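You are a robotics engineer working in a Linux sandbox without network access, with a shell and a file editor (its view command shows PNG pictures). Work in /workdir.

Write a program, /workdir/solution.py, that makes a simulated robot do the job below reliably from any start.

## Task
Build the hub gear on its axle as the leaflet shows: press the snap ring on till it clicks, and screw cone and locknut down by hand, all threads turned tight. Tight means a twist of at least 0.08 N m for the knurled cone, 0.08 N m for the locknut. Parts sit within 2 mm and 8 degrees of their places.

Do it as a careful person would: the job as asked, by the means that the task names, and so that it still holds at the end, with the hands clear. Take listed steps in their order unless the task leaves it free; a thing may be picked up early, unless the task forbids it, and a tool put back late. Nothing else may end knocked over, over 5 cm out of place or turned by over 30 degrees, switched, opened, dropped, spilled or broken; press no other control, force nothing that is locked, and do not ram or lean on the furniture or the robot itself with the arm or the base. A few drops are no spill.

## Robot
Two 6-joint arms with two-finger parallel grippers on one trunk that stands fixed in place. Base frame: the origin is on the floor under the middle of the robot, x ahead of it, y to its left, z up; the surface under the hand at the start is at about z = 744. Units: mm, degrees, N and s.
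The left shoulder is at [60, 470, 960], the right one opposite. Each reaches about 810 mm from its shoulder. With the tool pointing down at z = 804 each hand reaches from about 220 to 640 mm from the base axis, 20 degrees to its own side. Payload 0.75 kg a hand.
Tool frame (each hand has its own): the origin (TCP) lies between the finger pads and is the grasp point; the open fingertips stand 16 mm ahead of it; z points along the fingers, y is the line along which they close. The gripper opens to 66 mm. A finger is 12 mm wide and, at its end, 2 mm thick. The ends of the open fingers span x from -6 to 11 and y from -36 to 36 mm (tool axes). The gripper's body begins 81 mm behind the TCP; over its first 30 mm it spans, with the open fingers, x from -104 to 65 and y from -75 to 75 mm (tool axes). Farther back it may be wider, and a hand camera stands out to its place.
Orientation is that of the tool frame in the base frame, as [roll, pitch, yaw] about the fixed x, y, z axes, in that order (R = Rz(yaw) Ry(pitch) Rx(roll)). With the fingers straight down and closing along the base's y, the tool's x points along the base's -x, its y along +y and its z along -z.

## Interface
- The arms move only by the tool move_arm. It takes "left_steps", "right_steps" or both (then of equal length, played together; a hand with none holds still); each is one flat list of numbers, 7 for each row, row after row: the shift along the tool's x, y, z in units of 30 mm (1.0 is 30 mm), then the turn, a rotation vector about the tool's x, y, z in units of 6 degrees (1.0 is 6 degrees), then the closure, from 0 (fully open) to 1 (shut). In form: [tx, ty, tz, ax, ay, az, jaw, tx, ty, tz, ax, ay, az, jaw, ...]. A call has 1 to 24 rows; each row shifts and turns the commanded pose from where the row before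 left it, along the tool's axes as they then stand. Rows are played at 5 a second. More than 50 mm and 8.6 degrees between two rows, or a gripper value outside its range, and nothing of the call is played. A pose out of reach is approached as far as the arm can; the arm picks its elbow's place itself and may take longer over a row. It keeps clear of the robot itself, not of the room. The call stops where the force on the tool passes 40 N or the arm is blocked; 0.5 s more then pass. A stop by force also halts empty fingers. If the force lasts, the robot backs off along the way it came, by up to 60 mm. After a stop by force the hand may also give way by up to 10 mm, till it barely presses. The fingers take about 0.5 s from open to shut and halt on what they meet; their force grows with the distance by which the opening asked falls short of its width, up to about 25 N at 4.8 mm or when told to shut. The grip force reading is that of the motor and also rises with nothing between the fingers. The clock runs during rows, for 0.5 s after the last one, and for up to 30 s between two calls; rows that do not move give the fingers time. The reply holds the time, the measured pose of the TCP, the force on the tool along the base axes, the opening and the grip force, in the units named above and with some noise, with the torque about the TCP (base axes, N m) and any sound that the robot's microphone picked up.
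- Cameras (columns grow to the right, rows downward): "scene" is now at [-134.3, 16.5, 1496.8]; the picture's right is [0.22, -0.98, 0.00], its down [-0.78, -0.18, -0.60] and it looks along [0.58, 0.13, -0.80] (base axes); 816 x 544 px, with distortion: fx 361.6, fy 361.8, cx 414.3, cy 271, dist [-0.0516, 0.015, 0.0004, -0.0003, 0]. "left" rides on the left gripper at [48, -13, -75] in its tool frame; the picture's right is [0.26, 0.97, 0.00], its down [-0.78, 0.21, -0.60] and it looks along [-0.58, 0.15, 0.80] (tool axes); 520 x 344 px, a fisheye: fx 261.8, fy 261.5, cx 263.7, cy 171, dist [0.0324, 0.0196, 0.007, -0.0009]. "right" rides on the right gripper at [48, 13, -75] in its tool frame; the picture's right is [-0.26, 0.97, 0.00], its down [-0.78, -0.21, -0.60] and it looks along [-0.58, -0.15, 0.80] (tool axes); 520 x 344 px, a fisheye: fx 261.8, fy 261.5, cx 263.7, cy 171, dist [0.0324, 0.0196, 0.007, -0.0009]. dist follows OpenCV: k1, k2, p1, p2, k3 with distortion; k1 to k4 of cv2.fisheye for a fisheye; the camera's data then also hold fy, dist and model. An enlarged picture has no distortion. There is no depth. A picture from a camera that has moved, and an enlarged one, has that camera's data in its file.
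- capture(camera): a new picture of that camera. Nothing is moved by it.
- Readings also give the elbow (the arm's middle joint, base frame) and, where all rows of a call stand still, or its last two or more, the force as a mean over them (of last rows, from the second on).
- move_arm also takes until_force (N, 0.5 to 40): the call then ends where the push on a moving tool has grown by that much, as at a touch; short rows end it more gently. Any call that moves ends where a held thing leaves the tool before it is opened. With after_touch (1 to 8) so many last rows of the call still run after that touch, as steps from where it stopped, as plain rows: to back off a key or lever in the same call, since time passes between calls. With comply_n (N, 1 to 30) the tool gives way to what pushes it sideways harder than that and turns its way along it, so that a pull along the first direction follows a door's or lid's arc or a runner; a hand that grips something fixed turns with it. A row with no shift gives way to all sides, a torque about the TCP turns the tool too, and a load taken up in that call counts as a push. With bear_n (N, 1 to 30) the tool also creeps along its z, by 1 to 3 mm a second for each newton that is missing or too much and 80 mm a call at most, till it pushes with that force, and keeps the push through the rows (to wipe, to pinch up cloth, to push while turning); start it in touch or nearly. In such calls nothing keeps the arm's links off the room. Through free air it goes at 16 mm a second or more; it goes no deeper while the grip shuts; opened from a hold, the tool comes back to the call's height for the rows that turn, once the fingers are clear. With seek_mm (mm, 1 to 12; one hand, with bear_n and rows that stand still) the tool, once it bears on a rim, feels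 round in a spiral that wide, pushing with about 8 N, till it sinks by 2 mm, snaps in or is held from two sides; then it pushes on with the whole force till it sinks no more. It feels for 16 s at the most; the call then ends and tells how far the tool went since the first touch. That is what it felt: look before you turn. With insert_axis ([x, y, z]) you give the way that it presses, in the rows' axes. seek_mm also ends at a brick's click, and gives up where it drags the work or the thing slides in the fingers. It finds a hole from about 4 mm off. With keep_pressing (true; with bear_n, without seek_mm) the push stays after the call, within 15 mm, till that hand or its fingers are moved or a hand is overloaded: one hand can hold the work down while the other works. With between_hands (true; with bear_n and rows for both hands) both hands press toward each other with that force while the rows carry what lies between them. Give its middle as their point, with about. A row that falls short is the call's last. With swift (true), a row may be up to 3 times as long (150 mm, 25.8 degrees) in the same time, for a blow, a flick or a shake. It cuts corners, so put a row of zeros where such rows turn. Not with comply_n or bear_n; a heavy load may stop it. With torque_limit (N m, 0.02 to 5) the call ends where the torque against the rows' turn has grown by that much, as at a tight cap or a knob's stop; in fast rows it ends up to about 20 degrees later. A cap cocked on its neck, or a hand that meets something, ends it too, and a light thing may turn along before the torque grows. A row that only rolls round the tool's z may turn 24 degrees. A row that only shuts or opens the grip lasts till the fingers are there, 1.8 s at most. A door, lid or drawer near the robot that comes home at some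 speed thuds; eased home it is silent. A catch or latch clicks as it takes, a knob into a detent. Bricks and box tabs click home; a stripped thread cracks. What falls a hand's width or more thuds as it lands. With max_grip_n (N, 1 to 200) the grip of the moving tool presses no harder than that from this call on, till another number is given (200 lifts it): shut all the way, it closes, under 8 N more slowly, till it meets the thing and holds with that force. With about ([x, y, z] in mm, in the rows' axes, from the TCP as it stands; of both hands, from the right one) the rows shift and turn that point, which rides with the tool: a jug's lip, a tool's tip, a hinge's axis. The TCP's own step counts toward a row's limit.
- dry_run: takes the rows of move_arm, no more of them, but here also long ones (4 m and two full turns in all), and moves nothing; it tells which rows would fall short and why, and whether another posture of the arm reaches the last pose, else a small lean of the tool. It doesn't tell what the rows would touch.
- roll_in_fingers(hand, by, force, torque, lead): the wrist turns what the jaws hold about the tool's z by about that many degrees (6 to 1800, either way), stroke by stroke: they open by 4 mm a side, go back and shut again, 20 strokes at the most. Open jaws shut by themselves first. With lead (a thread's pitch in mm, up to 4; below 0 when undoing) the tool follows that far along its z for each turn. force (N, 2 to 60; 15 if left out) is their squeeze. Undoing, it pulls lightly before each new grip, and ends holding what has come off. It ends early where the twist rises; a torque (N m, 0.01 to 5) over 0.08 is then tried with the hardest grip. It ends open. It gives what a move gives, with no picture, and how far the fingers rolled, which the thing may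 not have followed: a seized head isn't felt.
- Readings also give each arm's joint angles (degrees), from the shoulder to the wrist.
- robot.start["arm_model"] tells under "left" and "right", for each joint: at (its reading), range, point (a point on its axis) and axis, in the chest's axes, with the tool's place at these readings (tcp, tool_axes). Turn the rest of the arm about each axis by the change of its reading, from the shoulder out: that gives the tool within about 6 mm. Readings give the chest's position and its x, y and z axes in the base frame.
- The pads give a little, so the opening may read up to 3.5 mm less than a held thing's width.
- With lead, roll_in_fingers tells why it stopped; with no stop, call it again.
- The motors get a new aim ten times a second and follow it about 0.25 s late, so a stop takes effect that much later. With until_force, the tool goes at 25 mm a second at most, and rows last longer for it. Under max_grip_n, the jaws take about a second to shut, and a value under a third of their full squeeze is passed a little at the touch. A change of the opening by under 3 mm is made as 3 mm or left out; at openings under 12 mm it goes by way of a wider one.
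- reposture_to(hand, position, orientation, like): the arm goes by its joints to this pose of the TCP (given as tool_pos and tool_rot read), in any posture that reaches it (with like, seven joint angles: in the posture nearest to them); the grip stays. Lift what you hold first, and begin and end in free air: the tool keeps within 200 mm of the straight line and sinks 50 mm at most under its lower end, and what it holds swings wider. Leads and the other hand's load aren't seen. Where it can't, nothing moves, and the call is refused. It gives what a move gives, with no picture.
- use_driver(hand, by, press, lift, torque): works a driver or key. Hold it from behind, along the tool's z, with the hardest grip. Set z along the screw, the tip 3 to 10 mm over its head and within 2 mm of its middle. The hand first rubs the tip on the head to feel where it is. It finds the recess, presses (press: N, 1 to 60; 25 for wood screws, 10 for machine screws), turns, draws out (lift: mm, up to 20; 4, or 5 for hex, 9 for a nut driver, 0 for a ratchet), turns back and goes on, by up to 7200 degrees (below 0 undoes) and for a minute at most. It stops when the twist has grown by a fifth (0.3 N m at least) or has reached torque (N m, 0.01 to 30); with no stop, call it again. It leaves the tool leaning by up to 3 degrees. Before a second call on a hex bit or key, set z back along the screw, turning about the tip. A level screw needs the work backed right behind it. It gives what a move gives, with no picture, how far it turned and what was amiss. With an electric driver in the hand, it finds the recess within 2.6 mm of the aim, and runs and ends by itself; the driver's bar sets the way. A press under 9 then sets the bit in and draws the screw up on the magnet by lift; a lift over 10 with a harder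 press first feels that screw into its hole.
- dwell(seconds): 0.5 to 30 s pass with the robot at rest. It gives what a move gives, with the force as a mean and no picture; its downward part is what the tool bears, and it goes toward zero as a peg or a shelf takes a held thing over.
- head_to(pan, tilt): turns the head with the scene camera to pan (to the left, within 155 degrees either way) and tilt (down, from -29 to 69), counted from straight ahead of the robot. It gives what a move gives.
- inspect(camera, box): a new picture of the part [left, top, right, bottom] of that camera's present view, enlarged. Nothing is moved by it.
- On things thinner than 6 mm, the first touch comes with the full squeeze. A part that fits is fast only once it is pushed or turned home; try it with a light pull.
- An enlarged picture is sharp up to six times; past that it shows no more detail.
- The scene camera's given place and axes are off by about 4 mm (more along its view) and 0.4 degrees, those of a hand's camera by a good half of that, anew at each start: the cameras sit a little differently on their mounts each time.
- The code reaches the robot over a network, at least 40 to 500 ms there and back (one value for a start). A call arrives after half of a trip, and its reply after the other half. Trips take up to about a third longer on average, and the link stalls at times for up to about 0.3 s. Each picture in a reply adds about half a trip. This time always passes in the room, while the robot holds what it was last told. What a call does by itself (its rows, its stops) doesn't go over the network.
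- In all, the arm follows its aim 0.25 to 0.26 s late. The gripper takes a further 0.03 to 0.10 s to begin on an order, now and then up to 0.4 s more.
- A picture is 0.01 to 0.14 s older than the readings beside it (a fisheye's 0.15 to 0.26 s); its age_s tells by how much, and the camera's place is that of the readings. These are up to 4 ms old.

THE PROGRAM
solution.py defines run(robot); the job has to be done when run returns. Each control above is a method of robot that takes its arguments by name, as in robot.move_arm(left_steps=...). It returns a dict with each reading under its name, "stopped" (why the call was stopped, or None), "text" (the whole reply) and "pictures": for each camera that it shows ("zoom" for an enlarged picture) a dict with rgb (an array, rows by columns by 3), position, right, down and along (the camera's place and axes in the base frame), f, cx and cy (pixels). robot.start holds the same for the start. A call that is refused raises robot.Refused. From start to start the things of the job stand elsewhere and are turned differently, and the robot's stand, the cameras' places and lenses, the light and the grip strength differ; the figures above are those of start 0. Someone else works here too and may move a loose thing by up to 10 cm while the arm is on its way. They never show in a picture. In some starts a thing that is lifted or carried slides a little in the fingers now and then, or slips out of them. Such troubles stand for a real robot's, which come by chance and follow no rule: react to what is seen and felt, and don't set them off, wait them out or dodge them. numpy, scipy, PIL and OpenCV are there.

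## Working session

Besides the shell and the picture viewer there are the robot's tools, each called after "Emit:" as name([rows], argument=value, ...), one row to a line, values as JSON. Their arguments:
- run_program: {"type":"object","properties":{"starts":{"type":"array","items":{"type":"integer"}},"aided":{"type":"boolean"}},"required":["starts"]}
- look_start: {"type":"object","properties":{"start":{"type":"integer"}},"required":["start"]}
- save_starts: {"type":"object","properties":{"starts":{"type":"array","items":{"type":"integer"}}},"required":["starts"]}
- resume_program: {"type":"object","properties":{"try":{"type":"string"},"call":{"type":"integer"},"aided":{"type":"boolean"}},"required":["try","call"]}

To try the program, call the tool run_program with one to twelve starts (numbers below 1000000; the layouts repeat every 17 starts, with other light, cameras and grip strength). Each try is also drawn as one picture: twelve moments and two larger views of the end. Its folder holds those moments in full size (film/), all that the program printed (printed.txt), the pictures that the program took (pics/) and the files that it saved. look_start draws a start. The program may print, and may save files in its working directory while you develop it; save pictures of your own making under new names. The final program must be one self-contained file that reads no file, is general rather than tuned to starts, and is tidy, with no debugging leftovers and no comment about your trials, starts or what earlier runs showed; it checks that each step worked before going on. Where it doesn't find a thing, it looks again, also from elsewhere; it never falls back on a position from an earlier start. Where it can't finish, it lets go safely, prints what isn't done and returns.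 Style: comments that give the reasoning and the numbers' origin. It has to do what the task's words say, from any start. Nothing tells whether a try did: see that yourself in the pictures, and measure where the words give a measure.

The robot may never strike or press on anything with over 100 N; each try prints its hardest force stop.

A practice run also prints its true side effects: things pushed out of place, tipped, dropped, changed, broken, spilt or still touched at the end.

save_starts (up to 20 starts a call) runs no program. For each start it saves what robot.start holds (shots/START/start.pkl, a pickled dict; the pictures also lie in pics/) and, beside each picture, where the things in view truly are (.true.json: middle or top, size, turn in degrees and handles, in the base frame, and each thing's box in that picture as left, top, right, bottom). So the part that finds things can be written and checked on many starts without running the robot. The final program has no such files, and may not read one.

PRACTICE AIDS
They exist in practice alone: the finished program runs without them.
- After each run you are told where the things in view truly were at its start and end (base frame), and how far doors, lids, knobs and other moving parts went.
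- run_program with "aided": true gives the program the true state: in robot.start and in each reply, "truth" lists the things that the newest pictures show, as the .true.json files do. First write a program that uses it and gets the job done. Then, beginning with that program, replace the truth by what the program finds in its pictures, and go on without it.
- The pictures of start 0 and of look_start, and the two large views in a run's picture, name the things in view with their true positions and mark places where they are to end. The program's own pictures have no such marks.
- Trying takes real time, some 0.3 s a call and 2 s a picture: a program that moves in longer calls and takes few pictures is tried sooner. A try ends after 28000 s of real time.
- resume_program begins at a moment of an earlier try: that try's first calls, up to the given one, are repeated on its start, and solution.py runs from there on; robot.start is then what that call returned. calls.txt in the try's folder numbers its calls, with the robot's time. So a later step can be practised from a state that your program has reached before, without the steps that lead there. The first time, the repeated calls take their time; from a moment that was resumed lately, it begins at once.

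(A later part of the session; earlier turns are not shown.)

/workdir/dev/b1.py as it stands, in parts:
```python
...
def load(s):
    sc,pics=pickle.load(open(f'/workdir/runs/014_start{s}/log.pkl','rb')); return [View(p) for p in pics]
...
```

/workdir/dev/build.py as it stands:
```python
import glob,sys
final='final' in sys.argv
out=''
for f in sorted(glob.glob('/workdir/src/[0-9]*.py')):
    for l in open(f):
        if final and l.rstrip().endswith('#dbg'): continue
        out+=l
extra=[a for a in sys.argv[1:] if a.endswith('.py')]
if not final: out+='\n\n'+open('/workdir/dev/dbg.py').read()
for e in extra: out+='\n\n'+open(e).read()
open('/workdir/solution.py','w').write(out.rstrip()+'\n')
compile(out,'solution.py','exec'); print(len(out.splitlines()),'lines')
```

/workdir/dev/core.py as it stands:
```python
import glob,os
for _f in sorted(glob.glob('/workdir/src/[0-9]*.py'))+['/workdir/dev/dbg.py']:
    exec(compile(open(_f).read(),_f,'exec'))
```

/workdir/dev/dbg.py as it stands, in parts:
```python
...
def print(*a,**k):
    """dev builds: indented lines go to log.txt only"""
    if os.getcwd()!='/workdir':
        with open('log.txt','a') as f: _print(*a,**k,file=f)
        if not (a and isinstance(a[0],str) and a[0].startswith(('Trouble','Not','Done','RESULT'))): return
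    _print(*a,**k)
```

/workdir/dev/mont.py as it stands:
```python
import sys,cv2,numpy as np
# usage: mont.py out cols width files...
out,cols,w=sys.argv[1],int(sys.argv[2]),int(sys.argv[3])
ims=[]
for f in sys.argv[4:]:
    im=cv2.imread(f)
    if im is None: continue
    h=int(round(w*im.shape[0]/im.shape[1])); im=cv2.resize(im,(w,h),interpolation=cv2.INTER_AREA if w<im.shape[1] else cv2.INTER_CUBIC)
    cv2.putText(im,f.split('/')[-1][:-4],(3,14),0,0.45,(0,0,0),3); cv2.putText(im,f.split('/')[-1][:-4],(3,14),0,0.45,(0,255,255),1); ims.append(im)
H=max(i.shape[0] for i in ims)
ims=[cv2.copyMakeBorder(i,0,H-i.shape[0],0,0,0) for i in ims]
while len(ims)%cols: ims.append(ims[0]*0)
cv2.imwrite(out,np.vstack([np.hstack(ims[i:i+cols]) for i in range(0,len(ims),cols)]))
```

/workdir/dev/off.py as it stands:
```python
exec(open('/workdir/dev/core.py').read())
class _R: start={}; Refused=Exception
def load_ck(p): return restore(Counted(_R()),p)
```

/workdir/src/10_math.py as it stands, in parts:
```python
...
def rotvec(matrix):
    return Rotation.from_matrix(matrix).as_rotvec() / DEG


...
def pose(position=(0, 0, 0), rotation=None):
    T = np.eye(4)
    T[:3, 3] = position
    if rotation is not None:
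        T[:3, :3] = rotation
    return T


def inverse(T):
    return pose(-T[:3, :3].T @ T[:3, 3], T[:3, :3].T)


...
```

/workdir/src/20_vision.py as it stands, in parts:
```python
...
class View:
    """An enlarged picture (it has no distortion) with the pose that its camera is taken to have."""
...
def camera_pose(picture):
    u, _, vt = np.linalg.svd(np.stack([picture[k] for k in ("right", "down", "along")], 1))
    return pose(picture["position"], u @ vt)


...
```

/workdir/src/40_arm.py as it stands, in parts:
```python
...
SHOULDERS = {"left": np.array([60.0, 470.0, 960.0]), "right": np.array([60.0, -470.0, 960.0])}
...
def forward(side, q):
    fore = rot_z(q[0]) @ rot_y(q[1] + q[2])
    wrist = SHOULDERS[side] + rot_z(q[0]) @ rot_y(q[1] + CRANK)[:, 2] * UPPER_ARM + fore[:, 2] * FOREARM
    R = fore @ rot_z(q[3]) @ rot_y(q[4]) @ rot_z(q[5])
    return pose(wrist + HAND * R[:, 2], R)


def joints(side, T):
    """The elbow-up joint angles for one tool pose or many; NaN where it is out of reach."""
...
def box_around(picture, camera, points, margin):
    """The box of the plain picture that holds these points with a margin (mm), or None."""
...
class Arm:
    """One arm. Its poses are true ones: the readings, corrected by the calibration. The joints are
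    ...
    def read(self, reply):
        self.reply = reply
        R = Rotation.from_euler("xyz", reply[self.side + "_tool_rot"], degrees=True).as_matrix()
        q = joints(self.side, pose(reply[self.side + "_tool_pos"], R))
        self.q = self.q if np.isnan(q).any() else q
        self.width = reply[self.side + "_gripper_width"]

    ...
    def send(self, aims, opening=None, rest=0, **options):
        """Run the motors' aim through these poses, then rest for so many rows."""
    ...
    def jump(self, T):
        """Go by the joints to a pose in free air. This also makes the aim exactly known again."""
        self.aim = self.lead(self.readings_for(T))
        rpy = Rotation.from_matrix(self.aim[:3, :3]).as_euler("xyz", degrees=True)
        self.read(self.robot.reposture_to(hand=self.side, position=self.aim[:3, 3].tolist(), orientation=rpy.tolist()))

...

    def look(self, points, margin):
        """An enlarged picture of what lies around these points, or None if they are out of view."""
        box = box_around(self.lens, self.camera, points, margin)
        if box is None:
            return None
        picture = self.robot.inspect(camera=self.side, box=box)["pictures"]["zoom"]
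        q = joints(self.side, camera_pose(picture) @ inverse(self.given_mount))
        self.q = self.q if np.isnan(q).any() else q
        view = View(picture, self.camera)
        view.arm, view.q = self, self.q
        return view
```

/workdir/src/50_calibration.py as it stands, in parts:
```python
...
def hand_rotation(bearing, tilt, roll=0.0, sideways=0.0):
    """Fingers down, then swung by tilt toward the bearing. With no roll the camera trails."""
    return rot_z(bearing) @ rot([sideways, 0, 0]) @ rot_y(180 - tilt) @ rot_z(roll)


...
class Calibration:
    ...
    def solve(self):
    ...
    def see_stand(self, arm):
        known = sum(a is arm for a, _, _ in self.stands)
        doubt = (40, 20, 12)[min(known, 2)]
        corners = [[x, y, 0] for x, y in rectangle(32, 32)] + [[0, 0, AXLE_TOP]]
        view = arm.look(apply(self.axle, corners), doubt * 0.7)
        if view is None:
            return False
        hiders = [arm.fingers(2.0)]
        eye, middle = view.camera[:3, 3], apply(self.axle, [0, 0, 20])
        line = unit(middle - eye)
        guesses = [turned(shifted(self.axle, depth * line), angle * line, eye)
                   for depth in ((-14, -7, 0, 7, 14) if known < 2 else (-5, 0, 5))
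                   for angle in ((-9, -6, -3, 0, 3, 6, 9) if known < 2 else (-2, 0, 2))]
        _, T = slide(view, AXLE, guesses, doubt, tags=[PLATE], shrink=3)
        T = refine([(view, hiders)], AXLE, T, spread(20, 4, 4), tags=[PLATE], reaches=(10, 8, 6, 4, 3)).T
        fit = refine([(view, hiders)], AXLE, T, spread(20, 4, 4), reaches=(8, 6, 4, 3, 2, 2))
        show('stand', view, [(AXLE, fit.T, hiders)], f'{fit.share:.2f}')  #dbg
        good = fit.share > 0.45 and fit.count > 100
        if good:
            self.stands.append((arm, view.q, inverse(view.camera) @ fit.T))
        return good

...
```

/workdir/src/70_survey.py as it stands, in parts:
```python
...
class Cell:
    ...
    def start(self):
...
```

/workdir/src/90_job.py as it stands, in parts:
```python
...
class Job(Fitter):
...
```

```bash
cd /workdir && cat > dev/a32.py <<'EOF'
exec(open('/workdir/dev/off.py').read())
for s in range(6):
    st=pickle.load(open(f'/workdir/shots/{s}/start.pkl','rb'))
    for side in ('left','right'):
        m=st['arm_model'][side]
        A=np.array(m['tool_axes']).T
        R=Rotation.from_euler('xyz',st[side+'_tool_rot'],degrees=True).as_matrix()
        gm=inverse(pose(st[side+'_tool_pos'],A))@camera_pose(st['pictures'][side])
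        print(s,side,rotvec(A@R.T),np.array(m['tcp'])+[0,0,960]-st[side+'_tool_pos'],gm[:3,3],rotvec(gm[:3,:3]),st['pictures'][side]['position'],st['pictures'][side]['right'])
print(m)
EOF
python3 dev/a32.py
```

```text
0 left [-0.01  0.04 -0.01] [0.2 0.2 0. ] [ 47.74 -12.49 -74.6 ] [-31.14 -23.85  72.43] [ 343.3  239.8 1132. ] [-0.25  0.97  0.02]
0 right [0.01 0.01 0.02] [-0.2  0.  -0.1] [ 47.94  13.39 -75.6 ] [-25.67 -33.24 100.79] [ 303.   -19.  1087.2] [ 0.25  0.97 -0.02]
1 left [ 0.03 -0.02 -0.03] [ 0.  -0.4  0. ] [ 47.08 -12.84 -74.81] [-31.21 -23.95  72.46] [ 286.5  106.3 1087.6] [-0.26  0.97  0.02]
1 right [-0.04 -0.04 -0.  ] [0. 0. 0.] [ 47.91  11.7  -75.95] [-25.76 -33.33 100.84] [ 222.7  -90.3 1144.9] [ 0.25  0.97 -0.02]
2 left [ 0.04 -0.    0.01] [ 0.2 -0.2  0.2] [ 47.27 -13.07 -74.89] [-31.16 -23.98  72.39] [ 293.    83.  1087.5] [-0.25  0.97  0.02]
2 right [ 0.03 -0.01 -0.04] [-0.3 -0.2 -0.1] [ 48.6   12.45 -75.69] [-25.67 -33.38 100.75] [ 284.1 -241.5 1189. ] [ 0.25  0.97 -0.02]
3 left [-0.01  0.   -0.04] [-0.1  0.   0.1] [ 47.19 -12.47 -75.  ] [-31.15 -24.08  72.43] [ 296.8   71.1 1087.2] [-0.25  0.97  0.02]
3 right [-0.02 -0.    0.03] [-0.2 -0.1  0.1] [ 47.79  11.34 -76.24] [-25.68 -33.46 100.79] [ 257.3 -168.1 1148.3] [ 0.25  0.97 -0.02]
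4 left [-0.03  0.02 -0.05] [-0.1 -0.3  0. ] [ 47.52 -12.21 -74.66] [-31.15 -24.05  72.36] [ 274.1  135.7 1088. ] [-0.25  0.97  0.02]
4 right [ 0.02  0.04 -0.07] [ 0.  -0.2 -0.1] [ 47.41  11.88 -75.45] [-25.7  -33.44 100.7 ] [ 227.3  -76.7 1161.1] [ 0.25  0.97 -0.02]
5 left [0.02 0.02 0.03] [ 0.1 -0.1  0. ] [ 47.33 -12.   -74.75] [-31.14 -23.98  72.37] [ 292.9   85.2 1112. ] [-0.25  0.97  0.02]
5 right [ 0.03 -0.   -0.02] [-0.2  0.  -0.2] [ 47.02  11.88 -75.7 ] [-25.69 -33.38 100.7 ] [ 265.5 -155.  1186.8] [ 0.25  0.97 -0.02]
{'at': [50.25, 8.55, 0.0, 69.43, -0.07, 103.1, 49.9], 'range': [[-175.0, 175.0], [-104.0, 70.0], [0.0, 0.0], [2.0, 178.0], [-175.0, 175.0], [-105.0, 126.0], [-175.0, 175.0]], 'point': [[60.0, -470.0, -48.0], [60.0, -470.0, 0.0], [60.0, -470.0, 0.0], [126.2, -390.4, 287.8], [251.3, -240.0, 329.5], [313.8, -164.8, 350.3], [312.6, -166.4, 245.6]], 'axis': [[0.0, 0.0, 1.0], [-0.7689, 0.6394, 0.0], [0.0, 0.0, 0.0], [-0.7689, 0.6394, 0.0], [0.6254, 0.752, 0.2083], [-0.7687, 0.6396, -0.0012], [-0.0111, -0.0152, -0.9998]], 'slides': [False, False, False, False, False, False, False], 'tcp': [311.6, -167.8, 150.6], 'tool_axes': [[-0.9999, -0.005, 0.0104], [-0.0051, 0.9999, -0.0152], [-0.0103, -0.0152, -0.9998]]}
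```

```bash
cd /workdir && cat > dev/x32.py <<'EOF'
def run(robot):
    arms=[Arm(robot,s) for s in SHOULDERS]
    for arm in arms:
        print('start',arm.side,arm.given_mount[:3,3],rotvec(arm.given_mount[:3,:3]))
        def mount(reply,pic):
            R=Rotation.from_euler('xyz',reply[arm.side+'_tool_rot'],degrees=True).as_matrix()
            M=inverse(pose(reply[arm.side+'_tool_pos'],R))@camera_pose(pic); return M[:3,3],rotvec(M[:3,:3])
        for T in (arm.rest_pose,pose([380,SHOULDERS[arm.side][1]*0.15,920],hand_rotation(-50 if arm.side=='left' else 50,20)),arm.rest_pose):
            arm.jump(T)
            for k in range(3):
                arm.send([],rest=2); r0=arm.reply
                r=robot.inspect(camera=arm.side,box=[200,100,300,200]); pic=r['pictures']['zoom']
                if k==0: print(list(r.keys()),list(r0['pictures'].keys()))
                qj=np.array(r0[arm.side+'_joint angles'])[[0,1,3,4,5,6]]
                print(arm.side,*mount(r0,pic),'q read - q joints',arm.q-qj, 'fk(joints)-pos',forward(arm.side,qj)[:3,3]-r0[arm.side+'_tool_pos'])
EOF
python3 dev/build.py dev/x32.py
```

```text
1898 lines
```

Emit:
run_program(starts=[0,1])

```text
start 0: the program ran to its end; ended at 30 s after 42 calls; force stops 0; side effects: none; picture: runs/032_start0/film.png
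truly, at the start (base frame, mm): ball cage middle [253.0, 239.0, 747.0], turned -91.0 degrees; ball cage middle [238.0, 179.0, 747.0], turned -112.0 degrees; planet carrier middle [360.0, 188.0, 753.0], turned -90.0 degrees; planet pin middle [277.0, -48.0, 754.0], turned -105.0 degrees; planet gear middle [222.0, 102.0, 753.0], turned -90.0 degrees; planet pin middle [360.0, -78.0, 754.0], turned -37.0 degrees; planet gear middle [238.0, 68.0, 749.0], turned -84.0 degrees; planet pin middle [361.0, 133.0, 754.0], turned 157.0 degrees; planet gear middle [236.0, -52.0, 749.0], turned -104.0 degrees; gear ring middle [452.0, 230.0, 755.0], turned -98.0 degrees; pawl middle [327.0, 36.0, 750.0], turned 143.0 degrees; pawl middle [331.0, -78.0, 750.0], turned -73.0 degrees; bronze clutch middle [286.0, 95.0, 752.0], turned -105.0 degrees; ball ring middle [477.0, 79.0, 753.0], turned -89.0 degrees; sprocket driver middle [369.0, -22.0, 755.0], turned -86.0 degrees; dust ring middle [442.0, -95.0, 753.0], turned -90.0 degrees
truly, at the end (base frame, mm): ball cage middle [253.0, 239.0, 747.0], turned -91.0 degrees; ball cage middle [238.0, 179.0, 747.0], turned -112.0 degrees; planet carrier middle [360.0, 188.0, 753.0], turned -90.0 degrees; planet pin middle [277.0, -48.0, 754.0], turned -105.0 degrees; planet gear middle [222.0, 102.0, 753.0], turned -90.0 degrees; planet pin middle [360.0, -78.0, 754.0], turned -37.0 degrees; planet gear middle [238.0, 68.0, 749.0], turned -84.0 degrees; planet pin middle [361.0, 133.0, 754.0], turned 157.0 degrees; planet gear middle [236.0, -52.0, 749.0], turned -104.0 degrees; gear ring middle [452.0, 230.0, 755.0], turned -98.0 degrees; pawl middle [327.0, 36.0, 750.0], turned 143.0 degrees; pawl middle [331.0, -78.0, 750.0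], turned -73.0 degrees; bronze clutch middle [286.0, 95.0, 752.0], turned -105.0 degrees; ball ring middle [477.0, 79.0, 753.0], turned -89.0 degrees; sprocket driver middle [369.0, -22.0, 755.0], turned -86.0 degrees; dust ring middle [442.0, -95.0, 753.0], turned -90.0 degrees

start 1: the program ran to its end; ended at 35 s after 42 calls; force stops 0; side effects: none; picture: runs/032_start1/film.png
truly, at the start (base frame, mm): ball cage middle [335.0, 138.0, 753.0], turned -87.0 degrees; ball cage middle [335.0, 75.0, 753.0], turned -90.0 degrees; planet carrier middle [410.0, 88.0, 753.0], turned -90.0 degrees; planet gear middle [304.0, 32.0, 749.0], turned -57.0 degrees; planet pin middle [309.0, -132.0, 754.0], turned -1.0 degrees; planet gear middle [322.0, -64.0, 749.0], turned -83.0 degrees; planet pin middle [359.0, -75.0, 754.0], turned 149.0 degrees; planet gear middle [286.0, -57.0, 749.0], turned -100.0 degrees; gear ring middle [533.0, 96.0, 755.0], turned -89.0 degrees; pawl middle [286.0, -166.0, 750.0], turned -98.0 degrees; pawl middle [430.0, -207.0, 750.0], turned -100.0 degrees; bronze clutch middle [374.0, 15.0, 750.0], turned -105.0 degrees; ball ring middle [526.0, 16.0, 753.0], turned 100.0 degrees; sprocket driver middle [426.0, -158.0, 755.0], turned -89.0 degrees; dust ring middle [492.0, -195.0, 753.0], turned -90.0 degrees; three-lug sprocket middle [538.0, -100.0, 755.0], turned -90.0 degrees
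truly, at the end (base frame, mm): ball cage middle [335.0, 138.0, 753.0], turned -87.0 degrees; ball cage middle [335.0, 75.0, 753.0], turned -90.0 degrees; planet carrier middle [410.0, 88.0, 753.0], turned -90.0 degrees; planet gear middle [304.0, 32.0, 749.0], turned -57.0 degrees; planet pin middle [309.0, -132.0, 754.0], turned -1.0 degrees; planet gear middle [322.0, -64.0, 749.0], turned -83.0 degrees; planet pin middle [359.0, -75.0, 754.0], turned 149.0 degrees; planet gear middle [286.0, -57.0, 749.0], turned -100.0 degrees; gear ring middle [533.0, 96.0, 755.0], turned -89.0 degrees; pawl middle [286.0, -166.0, 750.0], turned -98.0 degrees; pawl middle [430.0, -207.0, 750.0], turned -100.0 degrees; bronze clutch middle [374.0, 15.0, 750.0], turned -105.0 degrees; ball ring middle [526.0, 16.0, 753.0], turned 100.0 degrees; sprocket driver middle [426.0, -158.0, 755.0], turned -89.0 degrees; dust ring middle [492.0, -195.0, 753.0], turned -90.0 degrees; three-lug sprocket middle [538.0, -100.0, 755.0], turned -90.0 degrees
```

```bash
cd /workdir && cat runs/032_start*/log.txt | grep -v "^\['" | cut -c1-200;  grep "^\['" runs/032_start0/log.txt | head -1
```

```text
start left [ 47.74 -12.49 -74.6 ] [-31.14 -23.85  72.43]
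left [ 48.13 -12.88 -74.98] [-31.15 -23.88  72.4 ] q read - q joints [-18.03  -0.03   0.01   0.25  -0.06 -18.36] fk(joints)-pos [-0.16 75.21 -0.07]
left [ 48.13 -12.98 -74.98] [-31.14 -23.87  72.4 ] q read - q joints [-18.01   0.06   0.04   0.25  -0.08 -18.24] fk(joints)-pos [-0.15 75.09  0.45]
left [ 48.13 -12.88 -74.98] [-31.13 -23.85  72.39] q read - q joints [-18.02   0.04  -0.02   0.25  -0.09 -18.24] fk(joints)-pos [-0.48 75.02  0.04]
left [ 48.02 -13.04 -75.03] [-31.1  -23.92  72.42] q read - q joints [-103.56    0.05   -0.02    1.43   -0.02   -3.46] fk(joints)-pos [ -0.46 800.17   0.31]
left [ 47.91 -13.18 -75.02] [-31.06 -23.87  72.43] q read - q joints [-103.55    0.03    0.      1.43   -0.12   -3.45] fk(joints)-pos [ -0.66 800.27   0.11]
left [ 48.04 -13.19 -75.06] [-31.08 -23.89  72.43] q read - q joints [-103.44    0.07   -0.08    1.43   -0.07   -3.44] fk(joints)-pos [ -0.16 799.91   0.01]
left [ 48.15 -12.57 -74.65] [-31.12 -23.87  72.46] q read - q joints [-18.27  -0.04   0.01   0.28  -0.04 -18.3 ] fk(joints)-pos [-0.09 75.98 -0.14]
left [ 48.15 -12.57 -74.65] [-31.1  -23.84  72.46] q read - q joints [-18.27  -0.06   0.04   0.28  -0.06 -18.3 ] fk(joints)-pos [ 0.01 75.98 -0.04]
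left [ 48.18 -12.67 -74.56] [-31.15 -23.9   72.43] q read - q joints [-18.24  -0.03  -0.07   0.26   0.01 -18.27] fk(joints)-pos [-0.22 75.81 -0.46]
start right [ 47.94  13.39 -75.6 ] [-25.67 -33.24 100.79]
right [ 47.75  13.48 -76.04] [-25.63 -33.26 100.8 ] q read - q joints [-0.01  0.06 -0.02  0.04 -0.04  0.  ] fk(joints)-pos [-0.23 -0.14  0.16]
right [ 47.75  13.48 -76.04] [-25.62 -33.26 100.8 ] q read - q joints [-0.03  0.04  0.02  0.04 -0.05 -0.02] fk(joints)-pos [-0.13 -0.04  0.26]
right [ 47.75  13.48 -76.04] [-25.61 -33.25 100.81] q read - q joints [-0.02  0.02  0.05  0.04 -0.07 -0.01] fk(joints)-pos [-0.03 -0.04  0.36]
right [ 46.56  13.04 -75.6 ] [-25.77 -33.22 100.83] q read - q joints [-0.01 -0.05  0.14 -0.09 -0.08  0.14] fk(joints)-pos [0.03 0.52 0.26]
right [ 46.8   12.99 -75.58] [-25.8  -33.24 100.83] q read - q joints [-0.   -0.01  0.02 -0.09 -0.01  0.14] fk(joints)-pos [-0.17  0.22  0.06]
right [ 46.8   12.99 -75.58] [-25.82 -33.25 100.82] q read - q joints [-0.    0.01 -0.03 -0.09  0.02  0.14] fk(joints)-pos [-0.27  0.12 -0.04]
right [ 47.92  13.67 -76.04] [-25.65 -33.27 100.81] q read - q joints [-0.    0.03 -0.03  0.04 -0.09  0.01] fk(joints)-pos [-0.46 -0.2  -0.06]
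right [ 47.72  13.77 -75.94] [-25.63 -33.27 100.82] q read - q joints [-0.01 -0.04 -0.    0.04 -0.06 -0.  ] fk(joints)-pos [-0.16 -0.1  -0.16]
right [ 47.62  13.77 -75.93] [-25.61 -33.27 100.83] q read - q joints [-0.01 -0.05  0.03  0.04 -0.07  0.  ] fk(joints)-pos [-0.06 -0.1  -0.06]
start left [ 47.08 -12.84 -74.81] [-31.21 -23.95  72.46]
left [ 47.09 -12.18 -74.65] [-31.19 -23.98  72.48] q read - q joints [-18.05  -0.06   0.04   0.05  -0.07 -17.76] fk(joints)-pos [-0.02 75.95 -0.07]
left [ 47.19 -12.18 -74.65] [-31.18 -23.96  72.48] q read - q joints [-18.03  -0.08   0.09   0.05  -0.11 -17.74] fk(joints)-pos [ 0.08 75.85  0.13]
left [ 47.42 -12.38 -74.67] [-31.23 -24.02  72.45] q read - q joints [-17.85  -0.01  -0.02   0.03  -0.06 -17.65] fk(joints)-pos [-0.28 75.06 -0.19]
left [ 47.74 -12.26 -74.68] [-31.25 -23.94  72.49] q read - q joints [-103.34   -0.02   -0.02    1.14    0.05   -3.71] fk(joints)-pos [ -0.31 799.68  -0.27]
left [ 47.77 -12.14 -74.73] [-31.13 -23.96  72.49] q read - q joints [-103.39   -0.02   -0.04    1.3    -0.03   -3.86] fk(joints)-pos [ -0.51 799.98  -0.47]
left [ 47.78 -12.   -74.74] [-31.15 -24.    72.49] q read - q joints [-103.39    0.01   -0.01    1.31    0.01   -3.87] fk(joints)-pos [ -0.28 800.59   0.04]
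left [ 47.29 -12.5  -74.65] [-31.18 -23.96  72.44] q read - q joints [-18.45   0.03   0.01   0.26  -0.01 -17.68] fk(joints)-pos [-0.04 76.98  0.16]
left [ 47.41 -12.42 -74.75] [-31.16 -23.96  72.52] q read - q joints [-18.43   0.01  -0.04   0.26  -0.05 -17.76] fk(joints)-pos [-0.37 76.81 -0.16]
left [ 47.44 -12.42 -74.67] [-31.21 -24.02  72.49] q read - q joints [-18.41   0.04  -0.05   0.25   0.02 -17.73] fk(joints)-pos [-0.17 76.71 -0.06]
start right [ 47.91  11.7  -75.95] [-25.76 -33.33 100.84]
right [ 47.68  11.6  -76.14] [-25.75 -33.26 100.86] q read - q joints [ 0.02 -0.04  0.03 -0.08 -0.06  0.06] fk(joints)-pos [-0.08  0.17 -0.06]
right [ 47.78  11.4  -75.84] [-25.72 -33.26 100.87] q read - q joints [ 0.05 -0.05 -0.01 -0.08 -0.02  0.08] fk(joints)-pos [-0.08  0.07 -0.26]
right [ 47.91  11.4  -75.76] [-25.8  -33.32 100.86] q read - q joints [ 0.04  0.   -0.03 -0.07  0.05  0.07] fk(joints)-pos [ 0.02  0.07 -0.16]
right [ 47.94  11.98 -76.06] [-25.76 -33.42 100.86] q read - q joints [ 0.05 -0.01  0.03 -0.06  0.    0.03] fk(joints)-pos [ 0.33 -0.1   0.03]
right [ 47.87  12.06 -76.17] [-25.71 -33.38 100.86] q read - q joints [ 0.05 -0.03  0.13 -0.07 -0.09  0.03] fk(joints)-pos [0.45 0.11 0.43]
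right [ 47.92  11.91 -76.08] [-25.75 -33.41 100.85] q read - q joints [ 0.06 -0.1   0.05 -0.07 -0.03  0.03] fk(joints)-pos [ 0.31 -0.15 -0.66]
right [ 47.52  11.82 -76.1 ] [-25.8  -33.33 100.9 ] q read - q joints [ 0.05 -0.02  0.01 -0.08  0.    0.05] fk(joints)-pos [ 0.04  0.06 -0.04]
right [ 47.54  11.73 -76.1 ] [-25.78 -33.29 100.81] q read - q joints [ 0.03 -0.05  0.07 -0.08 -0.03  0.13] fk(joints)-pos [0.24 0.16 0.16]
right [ 47.44  11.83 -76.1 ] [-25.75 -33.28 100.83] q read - q joints [ 0.02 -0.09  0.03 -0.08 -0.04  0.11] fk(joints)-pos [ 0.01  0.2  -0.26]
['stopped', 'text', '5.01 times; it has an f, cx and cy of its own', 'pictures'] []
```

```bash
cd /workdir && python3 - <<'EOF'
import re
p='src/40_arm.py'; s=open(p).read()
old=s[s.index('    def look(self'):]
new='''    def look(self, points, margin):
        """An enlarged picture of what lies around these points, or None if they are out of view. The
        place that comes with a picture differs from the arm's readings by up to a mm. The moves go by
        the readings, so the picture must too, and by fresh ones, since the joints creep."""
        self.send([], rest=1)
        box = box_around(self.lens, self.camera, points, margin)
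        if box is None:
            return None
        picture = self.robot.inspect(camera=self.side, box=box)["pictures"]["zoom"]
        view = View(picture, self.camera)
        view.q2 = joints(self.side, camera_pose(picture) @ inverse(self.given_mount))  #dbg
        return view
'''
s=s.replace(old,new); open(p,'w').write(s)
p='src/50_calibration.py'; s=open(p).read()
s=s.replace("self.stands.append((arm, view.q, inverse(view.camera) @ fit.T))","self.stands.append((arm, arm.q, inverse(view.camera) @ fit.T))\n            Q2.append(view.q2)  #dbg")
open(p,'w').write(s)
EOF
cat > dev/x33.py <<'EOF'
Q2=[]
def run(robot):
    global Calibration
    C0=Calibration; keep=[]
    class Calibration(C0):
        def __init__(s,*a): super().__init__(*a); keep.append(s)
    job=Job(robot); job.survey=lambda:0
    job.start(); c=keep[0]
    n=len(c.stands)
    for name in ('reading','picture'):
        c.solve(); c.solve()
        r=c.left[:6*n].reshape(n,6)*[.25,.25,.25,.12,.12,.12]
        print('RESULT',name,np.sqrt((r**2).mean(0)),c.axle[:3,3],*[a.errors[9:12] for a in job.arms])
        c.stands=[(a,q2,s) for (a,q,s),q2 in zip(c.stands,Q2)]
EOF
python3 dev/build.py dev/x33.py
```

```text
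1897 lines
```

Emit:
run_program(starts=[0,3])

```text
start 0: the program ran to its end; ended at 98 s after 60 calls; force stops 0; side effects: none; picture: runs/033_start0/film.png
truly, at the start (base frame, mm): ball cage middle [253.0, 239.0, 747.0], turned -91.0 degrees; ball cage middle [238.0, 179.0, 747.0], turned -112.0 degrees; planet carrier middle [360.0, 188.0, 753.0], turned -90.0 degrees; planet pin middle [277.0, -48.0, 754.0], turned -105.0 degrees; planet gear middle [222.0, 102.0, 753.0], turned -90.0 degrees; planet pin middle [360.0, -78.0, 754.0], turned -37.0 degrees; planet gear middle [238.0, 68.0, 749.0], turned -84.0 degrees; planet pin middle [361.0, 133.0, 754.0], turned 157.0 degrees; planet gear middle [236.0, -52.0, 749.0], turned -104.0 degrees; gear ring middle [452.0, 230.0, 755.0], turned -98.0 degrees; pawl middle [327.0, 36.0, 750.0], turned 143.0 degrees; pawl middle [331.0, -78.0, 750.0], turned -73.0 degrees; bronze clutch middle [286.0, 95.0, 752.0], turned -105.0 degrees; ball ring middle [477.0, 79.0, 753.0], turned -89.0 degrees; sprocket driver middle [369.0, -22.0, 755.0], turned -86.0 degrees; dust ring middle [442.0, -95.0, 753.0], turned -90.0 degrees
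truly, at the end (base frame, mm): ball cage middle [253.0, 239.0, 747.0], turned -91.0 degrees; ball cage middle [238.0, 179.0, 747.0], turned -112.0 degrees; planet carrier middle [360.0, 188.0, 753.0], turned -90.0 degrees; planet pin middle [277.0, -48.0, 754.0], turned -105.0 degrees; planet gear middle [222.0, 102.0, 753.0], turned -90.0 degrees; planet pin middle [360.0, -78.0, 754.0], turned -37.0 degrees; planet gear middle [238.0, 68.0, 749.0], turned -84.0 degrees; planet pin middle [361.0, 133.0, 754.0], turned 157.0 degrees; planet gear middle [236.0, -52.0, 749.0], turned -104.0 degrees; gear ring middle [452.0, 230.0, 755.0], turned -98.0 degrees; pawl middle [327.0, 36.0, 750.0], turned 143.0 degrees; pawl middle [331.0, -78.0, 750.0], turned -73.0 degrees; bronze clutch middle [286.0, 95.0, 752.0], turned -105.0 degrees; ball ring middle [477.0, 79.0, 753.0], turned -89.0 degrees; sprocket driver middle [369.0, -22.0, 755.0], turned -86.0 degrees; dust ring middle [442.0, -95.0, 753.0], turned -90.0 degrees
RESULT reading [0.2  0.17 0.3  0.08 0.09 0.03] [383.2   68.84 745.64] [0.03 1.61 0.34] [-1.99 -0.55  4.78]
RESULT picture [0.26 0.2  0.36 0.1  0.11 0.03] [384.48  69.58 746.18] [0.04 1.38 0.18] [-1.91 -0.5   4.65]

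start 3: the program ran to its end; ended at 100 s after 61 calls; force stops 0; side effects: none; picture: runs/033_start3/film.png
truly, at the start (base frame, mm): ball cage middle [435.0, 38.0, 753.0], turned -90.0 degrees; ball cage middle [435.0, -25.0, 753.0], turned -90.0 degrees; planet carrier middle [510.0, -12.0, 753.0], turned -90.0 degrees; planet gear middle [381.0, -60.0, 749.0], turned -104.0 degrees; planet gear middle [405.0, -120.0, 749.0], turned -87.0 degrees; planet pin middle [513.0, -278.0, 754.0], turned 53.0 degrees; planet gear middle [377.0, -186.0, 751.0], turned -97.0 degrees; gear ring middle [617.0, 31.0, 755.0], turned -104.0 degrees; pawl middle [384.0, -280.0, 750.0], turned 45.0 degrees; bronze clutch middle [450.0, -74.0, 750.0], turned -101.0 degrees; ball ring middle [638.0, -114.0, 753.0], turned -115.0 degrees; sprocket driver middle [511.0, -221.0, 755.0], turned -54.0 degrees; dust ring middle [592.0, -295.0, 753.0], turned -90.0 degrees; three-lug sprocket middle [638.0, -200.0, 755.0], turned -90.0 degrees; snap ring middle [435.0, -290.0, 755.0], turned -90.0 degrees; knurled cone middle [458.0, -138.0, 748.0], turned -108.0 degrees
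truly, at the end (base frame, mm): ball cage middle [435.0, 38.0, 753.0], turned -90.0 degrees; ball cage middle [435.0, -25.0, 753.0], turned -90.0 degrees; planet carrier middle [510.0, -12.0, 753.0], turned -90.0 degrees; planet gear middle [381.0, -60.0, 749.0], turned -104.0 degrees; planet gear middle [405.0, -120.0, 749.0], turned -87.0 degrees; planet pin middle [513.0, -278.0, 754.0], turned 53.0 degrees; planet gear middle [377.0, -186.0, 751.0], turned -97.0 degrees; gear ring middle [617.0, 31.0, 755.0], turned -104.0 degrees; pawl middle [559.0, -74.0, 750.0], turned -154.0 degrees; pawl middle [384.0, -280.0, 750.0], turned 45.0 degrees; bronze clutch middle [450.0, -74.0, 750.0], turned -101.0 degrees; ball ring middle [638.0, -114.0, 753.0], turned -115.0 degrees; sprocket driver middle [511.0, -221.0, 755.0], turned -54.0 degrees; dust ring middle [592.0, -295.0, 753.0], turned -90.0 degrees; three-lug sprocket middle [638.0, -200.0, 755.0], turned -90.0 degrees; snap ring middle [435.0, -290.0, 755.0], turned -90.0 degrees
RESULT reading [0.25 0.29 0.29 0.11 0.17 0.06] [ 535.34 -134.14  744.94] [ 0.94 -0.31 -2.43] [ 1.26 -0.41 -1.65]
RESULT picture [0.26 0.21 0.21 0.12 0.19 0.05] [ 534.43 -134.28  744.7 ] [ 1.16 -0.31 -2.36] [ 1.01 -0.38 -1.57]
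```

```bash
cd /workdir && python3 dev/mont.py m0.jpg 4 400 $(ls runs/029_start1/dbg/*check-planet-gear* | head -1) $(ls runs/029_start2/dbg/*check-planet-pin* | head -2) $(ls runs/029_start2/dbg/*check-planet-gear* | head -1) $(ls runs/029_start3/dbg/*check-planet-gear* | tail -1) $(ls runs/029_start7/dbg/*check-ball-cage*) $(ls runs/029_start7/dbg/*check-pawl* | tail -1) $(ls runs/029_start1/dbg/*far-planet-gear* | tail -3) $(ls runs/029_start2/dbg/*far-planet-gear* | head -1); grep -E "found planet gear|loose planet gear" runs/029_start[123]/printed.txt | cut -c1-150 | awk '!s[$0]++' | head -50
```

```text
runs/029_start1/printed.txt:   found planet gear 0.96 [-146.38  -26.89   -0.01] 2 0
runs/029_start1/printed.txt:   found planet gear 0.94 [-110.12  -33.8    -0.01] 2 0
runs/029_start1/printed.txt:   found planet gear 0.94 [-58.88 -11.41  -0.01] 3 0
runs/029_start1/printed.txt:    loose planet gear score 0.84 lean 0 [-0.3  -0.22  0.43] [282.65 -57.01 745.34]
runs/029_start1/printed.txt:    loose planet gear score 0.83 lean 0 [-0.04 -1.72 -0.06] [319.07 -65.96 744.84]
runs/029_start1/printed.txt:    loose planet gear score 0.12 lean 1 [ 4.62  5.55 -0.24] [375.3  -37.04 744.67]
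runs/029_start1/printed.txt:   found planet gear 0.82 [-129.08   58.38   -0.05] -5 0
runs/029_start1/printed.txt:    loose planet gear score 0.28 lean 4 [ 0.69 -0.18 -1.9 ] [302.19  28.04 742.96]
runs/029_start1/printed.txt:   found planet gear 0.86 [-129.27   58.61   -0.07] -6 0
runs/029_start1/printed.txt:    loose planet gear score 0.27 lean 2 [ 0.91 -0.56 -1.76] [302.22  27.89 743.08]
runs/029_start2/printed.txt:   found planet gear 0.96 [-160.47  -17.86    4.  ] -4 0
runs/029_start2/printed.txt:    loose planet gear score 0.31 lean 6 [-1.24 -1.44  0.06] [318.33 -98.28 749.43]
runs/029_start2/printed.txt:   found planet gear 0.97 [-159.82  -17.82    4.02] -4 0
runs/029_start2/printed.txt:    loose planet gear score 0.75 lean 0 [-1.88 -1.65 -0.77] [318.35 -98.46 748.62]
runs/029_start3/printed.txt:   found planet gear 0.95 [-126.87    9.92   -0.  ] -2 0
runs/029_start3/printed.txt:   found planet gear 0.92 [-151.64   69.27   -0.  ] -2 0
runs/029_start3/printed.txt:   found planet gear 0.92 [-126.54    9.87   -0.01] -2 0
runs/029_start3/printed.txt:   found planet gear 0.92 [-151.27   69.26    0.  ] -2 0
runs/029_start3/printed.txt:   found planet gear 0.92 [-126.29    9.9    -0.01] -2 0
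runs/029_start3/printed.txt:   found planet gear 0.92 [-150.93   69.26   -0.  ] -2 0
runs/029_start3/printed.txt:    loose planet gear score 0.91 lean 1 [-0.71 -0.84  1.11] [383.81 -63.91 745.75]
runs/029_start3/printed.txt:    loose planet gear score 0.74 lean 1 [-1.83 -1.81  0.26] [ 406.58 -124.54  744.9 ]
```

View /workdir/m0.jpg

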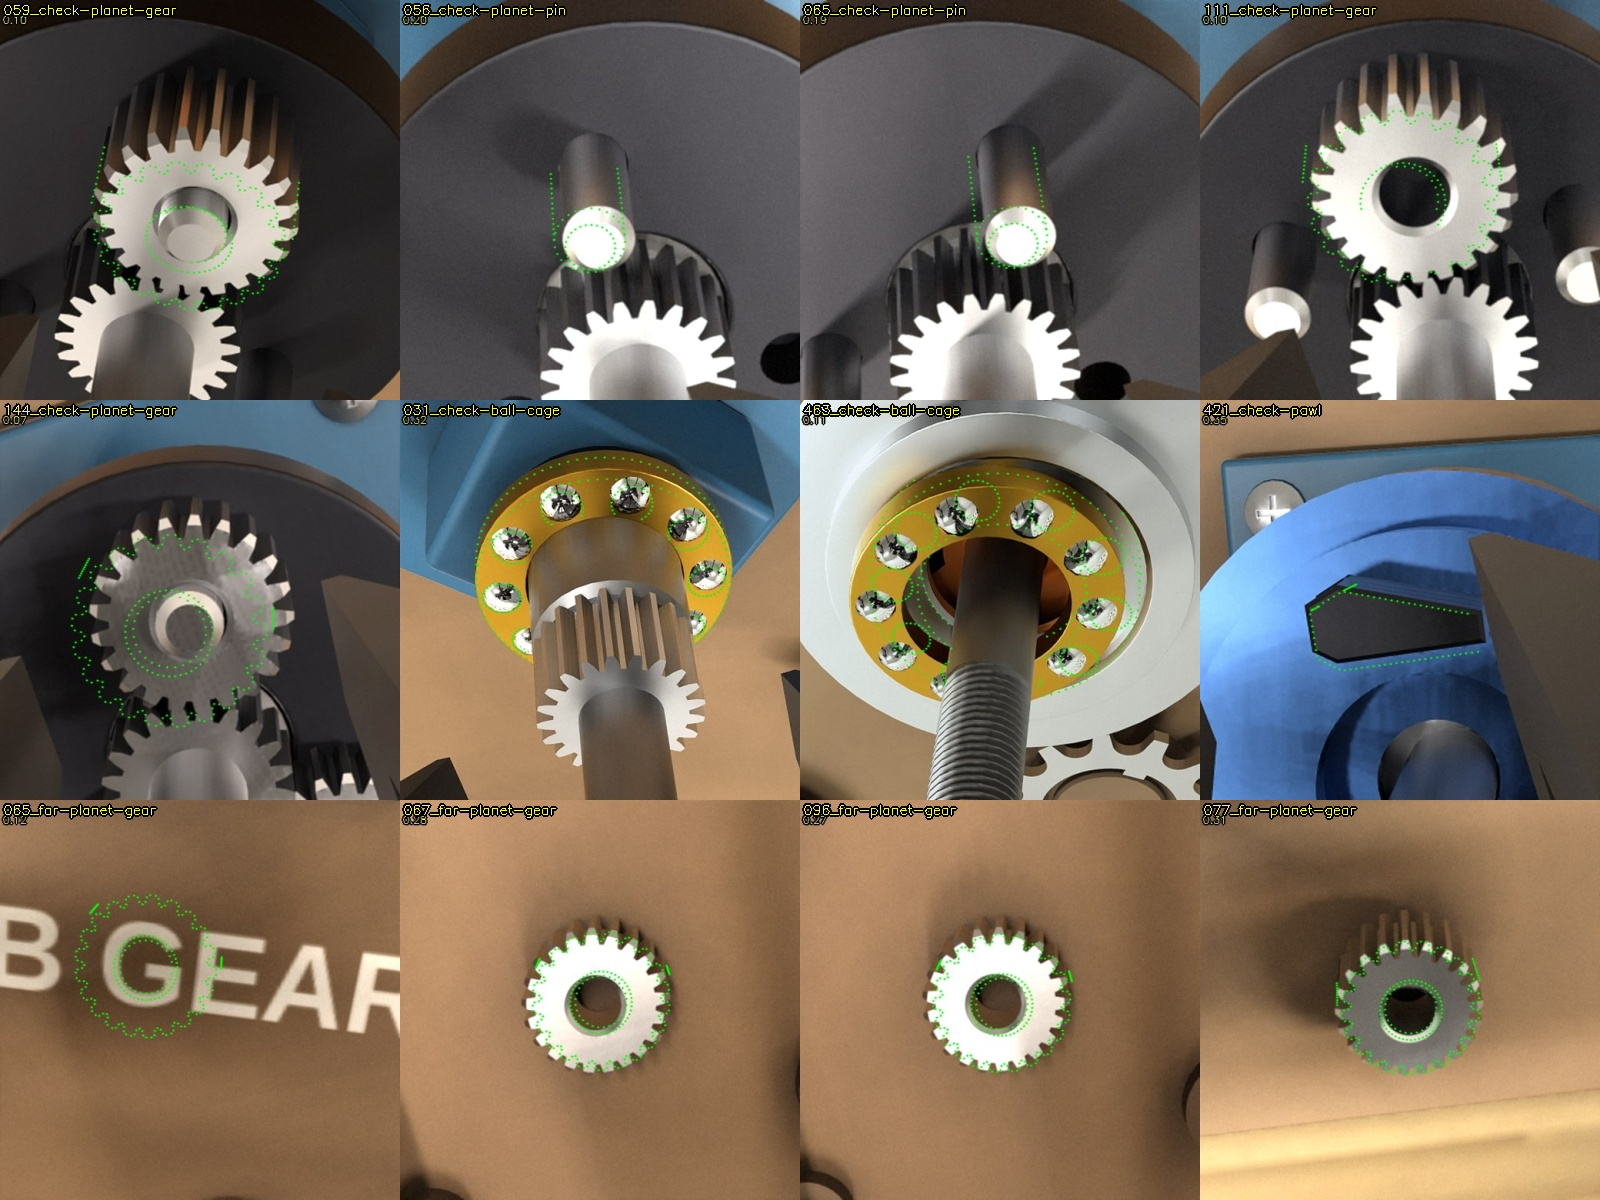

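```bash
cd /workdir && ls runs/029_start2/pics | head -60 | tr '\n' ' '; ls runs/029_start2/dbg | head -40 | tr '\n' ' '; grep -E "found|missing" runs/029_start2/printed.txt | head -22 | cut -c1-100; python3 - <<'EOF'
import json,glob
for s in (2,):
    j=json.load(open(f'/workdir/shots/{s}/pics/000_scene.true.json'))
    for t in j['things']: print(t['name'],t['centre'],t['tilt'],end='; ')
EOF
```

```text
000_left.json 000_left.png 000_right.json 000_right.png 000_scene.json 000_scene.png 004_scene.json 004_scene.png 005_zoom.json 005_zoom.png 007_scene.json 007_scene.png 011_zoom.json 011_zoom.png 012_zoom.json 012_zoom.png 015_zoom.json 015_zoom.png 017_zoom.json 017_zoom.png 020_zoom.json 020_zoom.png 021_zoom.json 021_zoom.png 023_zoom.json 023_zoom.png 026_zoom.json 026_zoom.png 029_zoom.json 029_zoom.png 035_zoom.json 035_zoom.png 036_zoom.json 036_zoom.png 039_zoom.json 039_zoom.png 042_zoom.json 042_zoom.png 045_zoom.json 045_zoom.png 046_zoom.json 046_zoom.png 049_zoom.json 049_zoom.png 052_zoom.json 052_zoom.png 055_zoom.json 055_zoom.png 059_zoom.json 059_zoom.png 060_zoom.json 060_zoom.png 061_zoom.json 061_zoom.png 063_zoom.json 063_zoom.png 064_zoom.json 064_zoom.png 067_zoom.json 067_zoom.png 001_fingers.jpg 002_stand.jpg 003_stand.jpg 004_stand.jpg 005_fingers.jpg 006_stand.jpg 007_stand.jpg 008_stand.jpg 009_stand.jpg 010_fingers.jpg 011_stand.jpg 012_stand.jpg 013_stand.jpg 014_fingers.jpg 015_stand.jpg 016_stand.jpg 017_stand.jpg 018_stand.jpg 019_search.jpg 020_search.jpg 021_search.jpg 022_search.jpg 023_search.jpg 024_search.jpg 025_search.jpg 026_search.jpg 027_search.jpg 028_far-ball-cage.jpg 029_held-ball-cage.jpg 030_held-ball-cage.jpg 031_stand.jpg 032_held-ball-cage.jpg 033_stand.jpg 034_check-ball-cage.jpg 035_far-planet-carrier.jpg 036_held-planet-carrier.jpg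 037_held-planet-carrier.jpg 038_stand.jpg 039_held-planet-carrier.jpg 040_stand.jpg    found knurled cone 1.31 [-114.98  -39.18    0.05] 0 0
   found snap ring 1.25 [ -96.48 -160.08    9.66] 0 0
   found planet carrier 1.22 [-22.57 117.84   3.74] 30 1
   found dust ring 1.19 [  58.98 -164.66    7.85] 0 0
   found pawl 1.19 [  32.73 -100.97   -0.01] 172 0
   found locknut 1.19 [-138.92  -84.37    0.03] 41 0
   found gear ring 1.16 [ 78.17 185.29  -0.13] 176 0
   found planet pin 1.15 [ -3.69 -76.67  -0.01] 0 0
   found three-lug sprocket 1.15 [114.42 -71.62   0.28] -90 1
   found planet pin 1.14 [-80.91 -47.09  -0.  ] 0 0
   found sprocket driver 1.11 [ -40.69 -136.18   -0.05] 30 0
   found pawl 1.10 [-34.45 -75.35  -0.01] 59 1
   found ball ring 1.08 [65.28 36.   -0.12] 0 0
   found planet pin 1.07 [-56.37 -13.88  -0.01] 0 0
   found bronze clutch 1.03 [-97.55  42.02   3.97] 1 0
   found ball cage 0.99 [-98.01 104.81   5.94] 19 1
   found planet gear 0.96 [-160.47  -17.86    4.  ] -4 0
   found ball cage 0.98 [-119.69  162.58    3.42] 25 14
   missing ['planet gear']
   found knurled cone 1.31 [-114.61  -39.08    0.04] 0 0
   found snap ring 1.25 [ -96.11 -159.82    9.63] 0 0
   found pawl 1.20 [  32.35 -100.81   -0.02] 172 0
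ball cage [362.0, 82.0, 750.0] 14; ball cage [385.0, 25.0, 753.0] 0; planet carrier [460.0, 38.0, 753.0] 0; planet pin [402.0, -127.0, 754.0] 0; planet gear [332.0, -55.0, 751.0] 19; planet pin [426.0, -94.0, 754.0] 0; planet gear [322.0, -98.0, 753.0] 0; planet pin [479.0, -157.0, 754.0] 0; planet gear [328.0, -238.0, 749.0] 0; gear ring [561.0, 106.0, 755.0] 0; pawl [449.0, -155.0, 750.0] 0; bronze clutch [385.0, -38.0, 754.0] 0; ball ring [548.0, -44.0, 753.0] 0; sprocket driver [442.0, -216.0, 755.0] 0; dust ring [542.0, -245.0, 753.0] 0; three-lug sprocket [588.0, -150.0, 755.0] 0; 
```

```bash
cd /workdir && python3 dev/mont.py m0.jpg 3 530 runs/029_start2/pics/060_zoom.png runs/029_start2/pics/061_zoom.png runs/029_start2/dbg/019_search.jpg runs/029_start2/dbg/020_search.jpg runs/029_start2/dbg/021_search.jpg runs/029_start3/dbg/021_search.jpg
```

```text
(no output)
```

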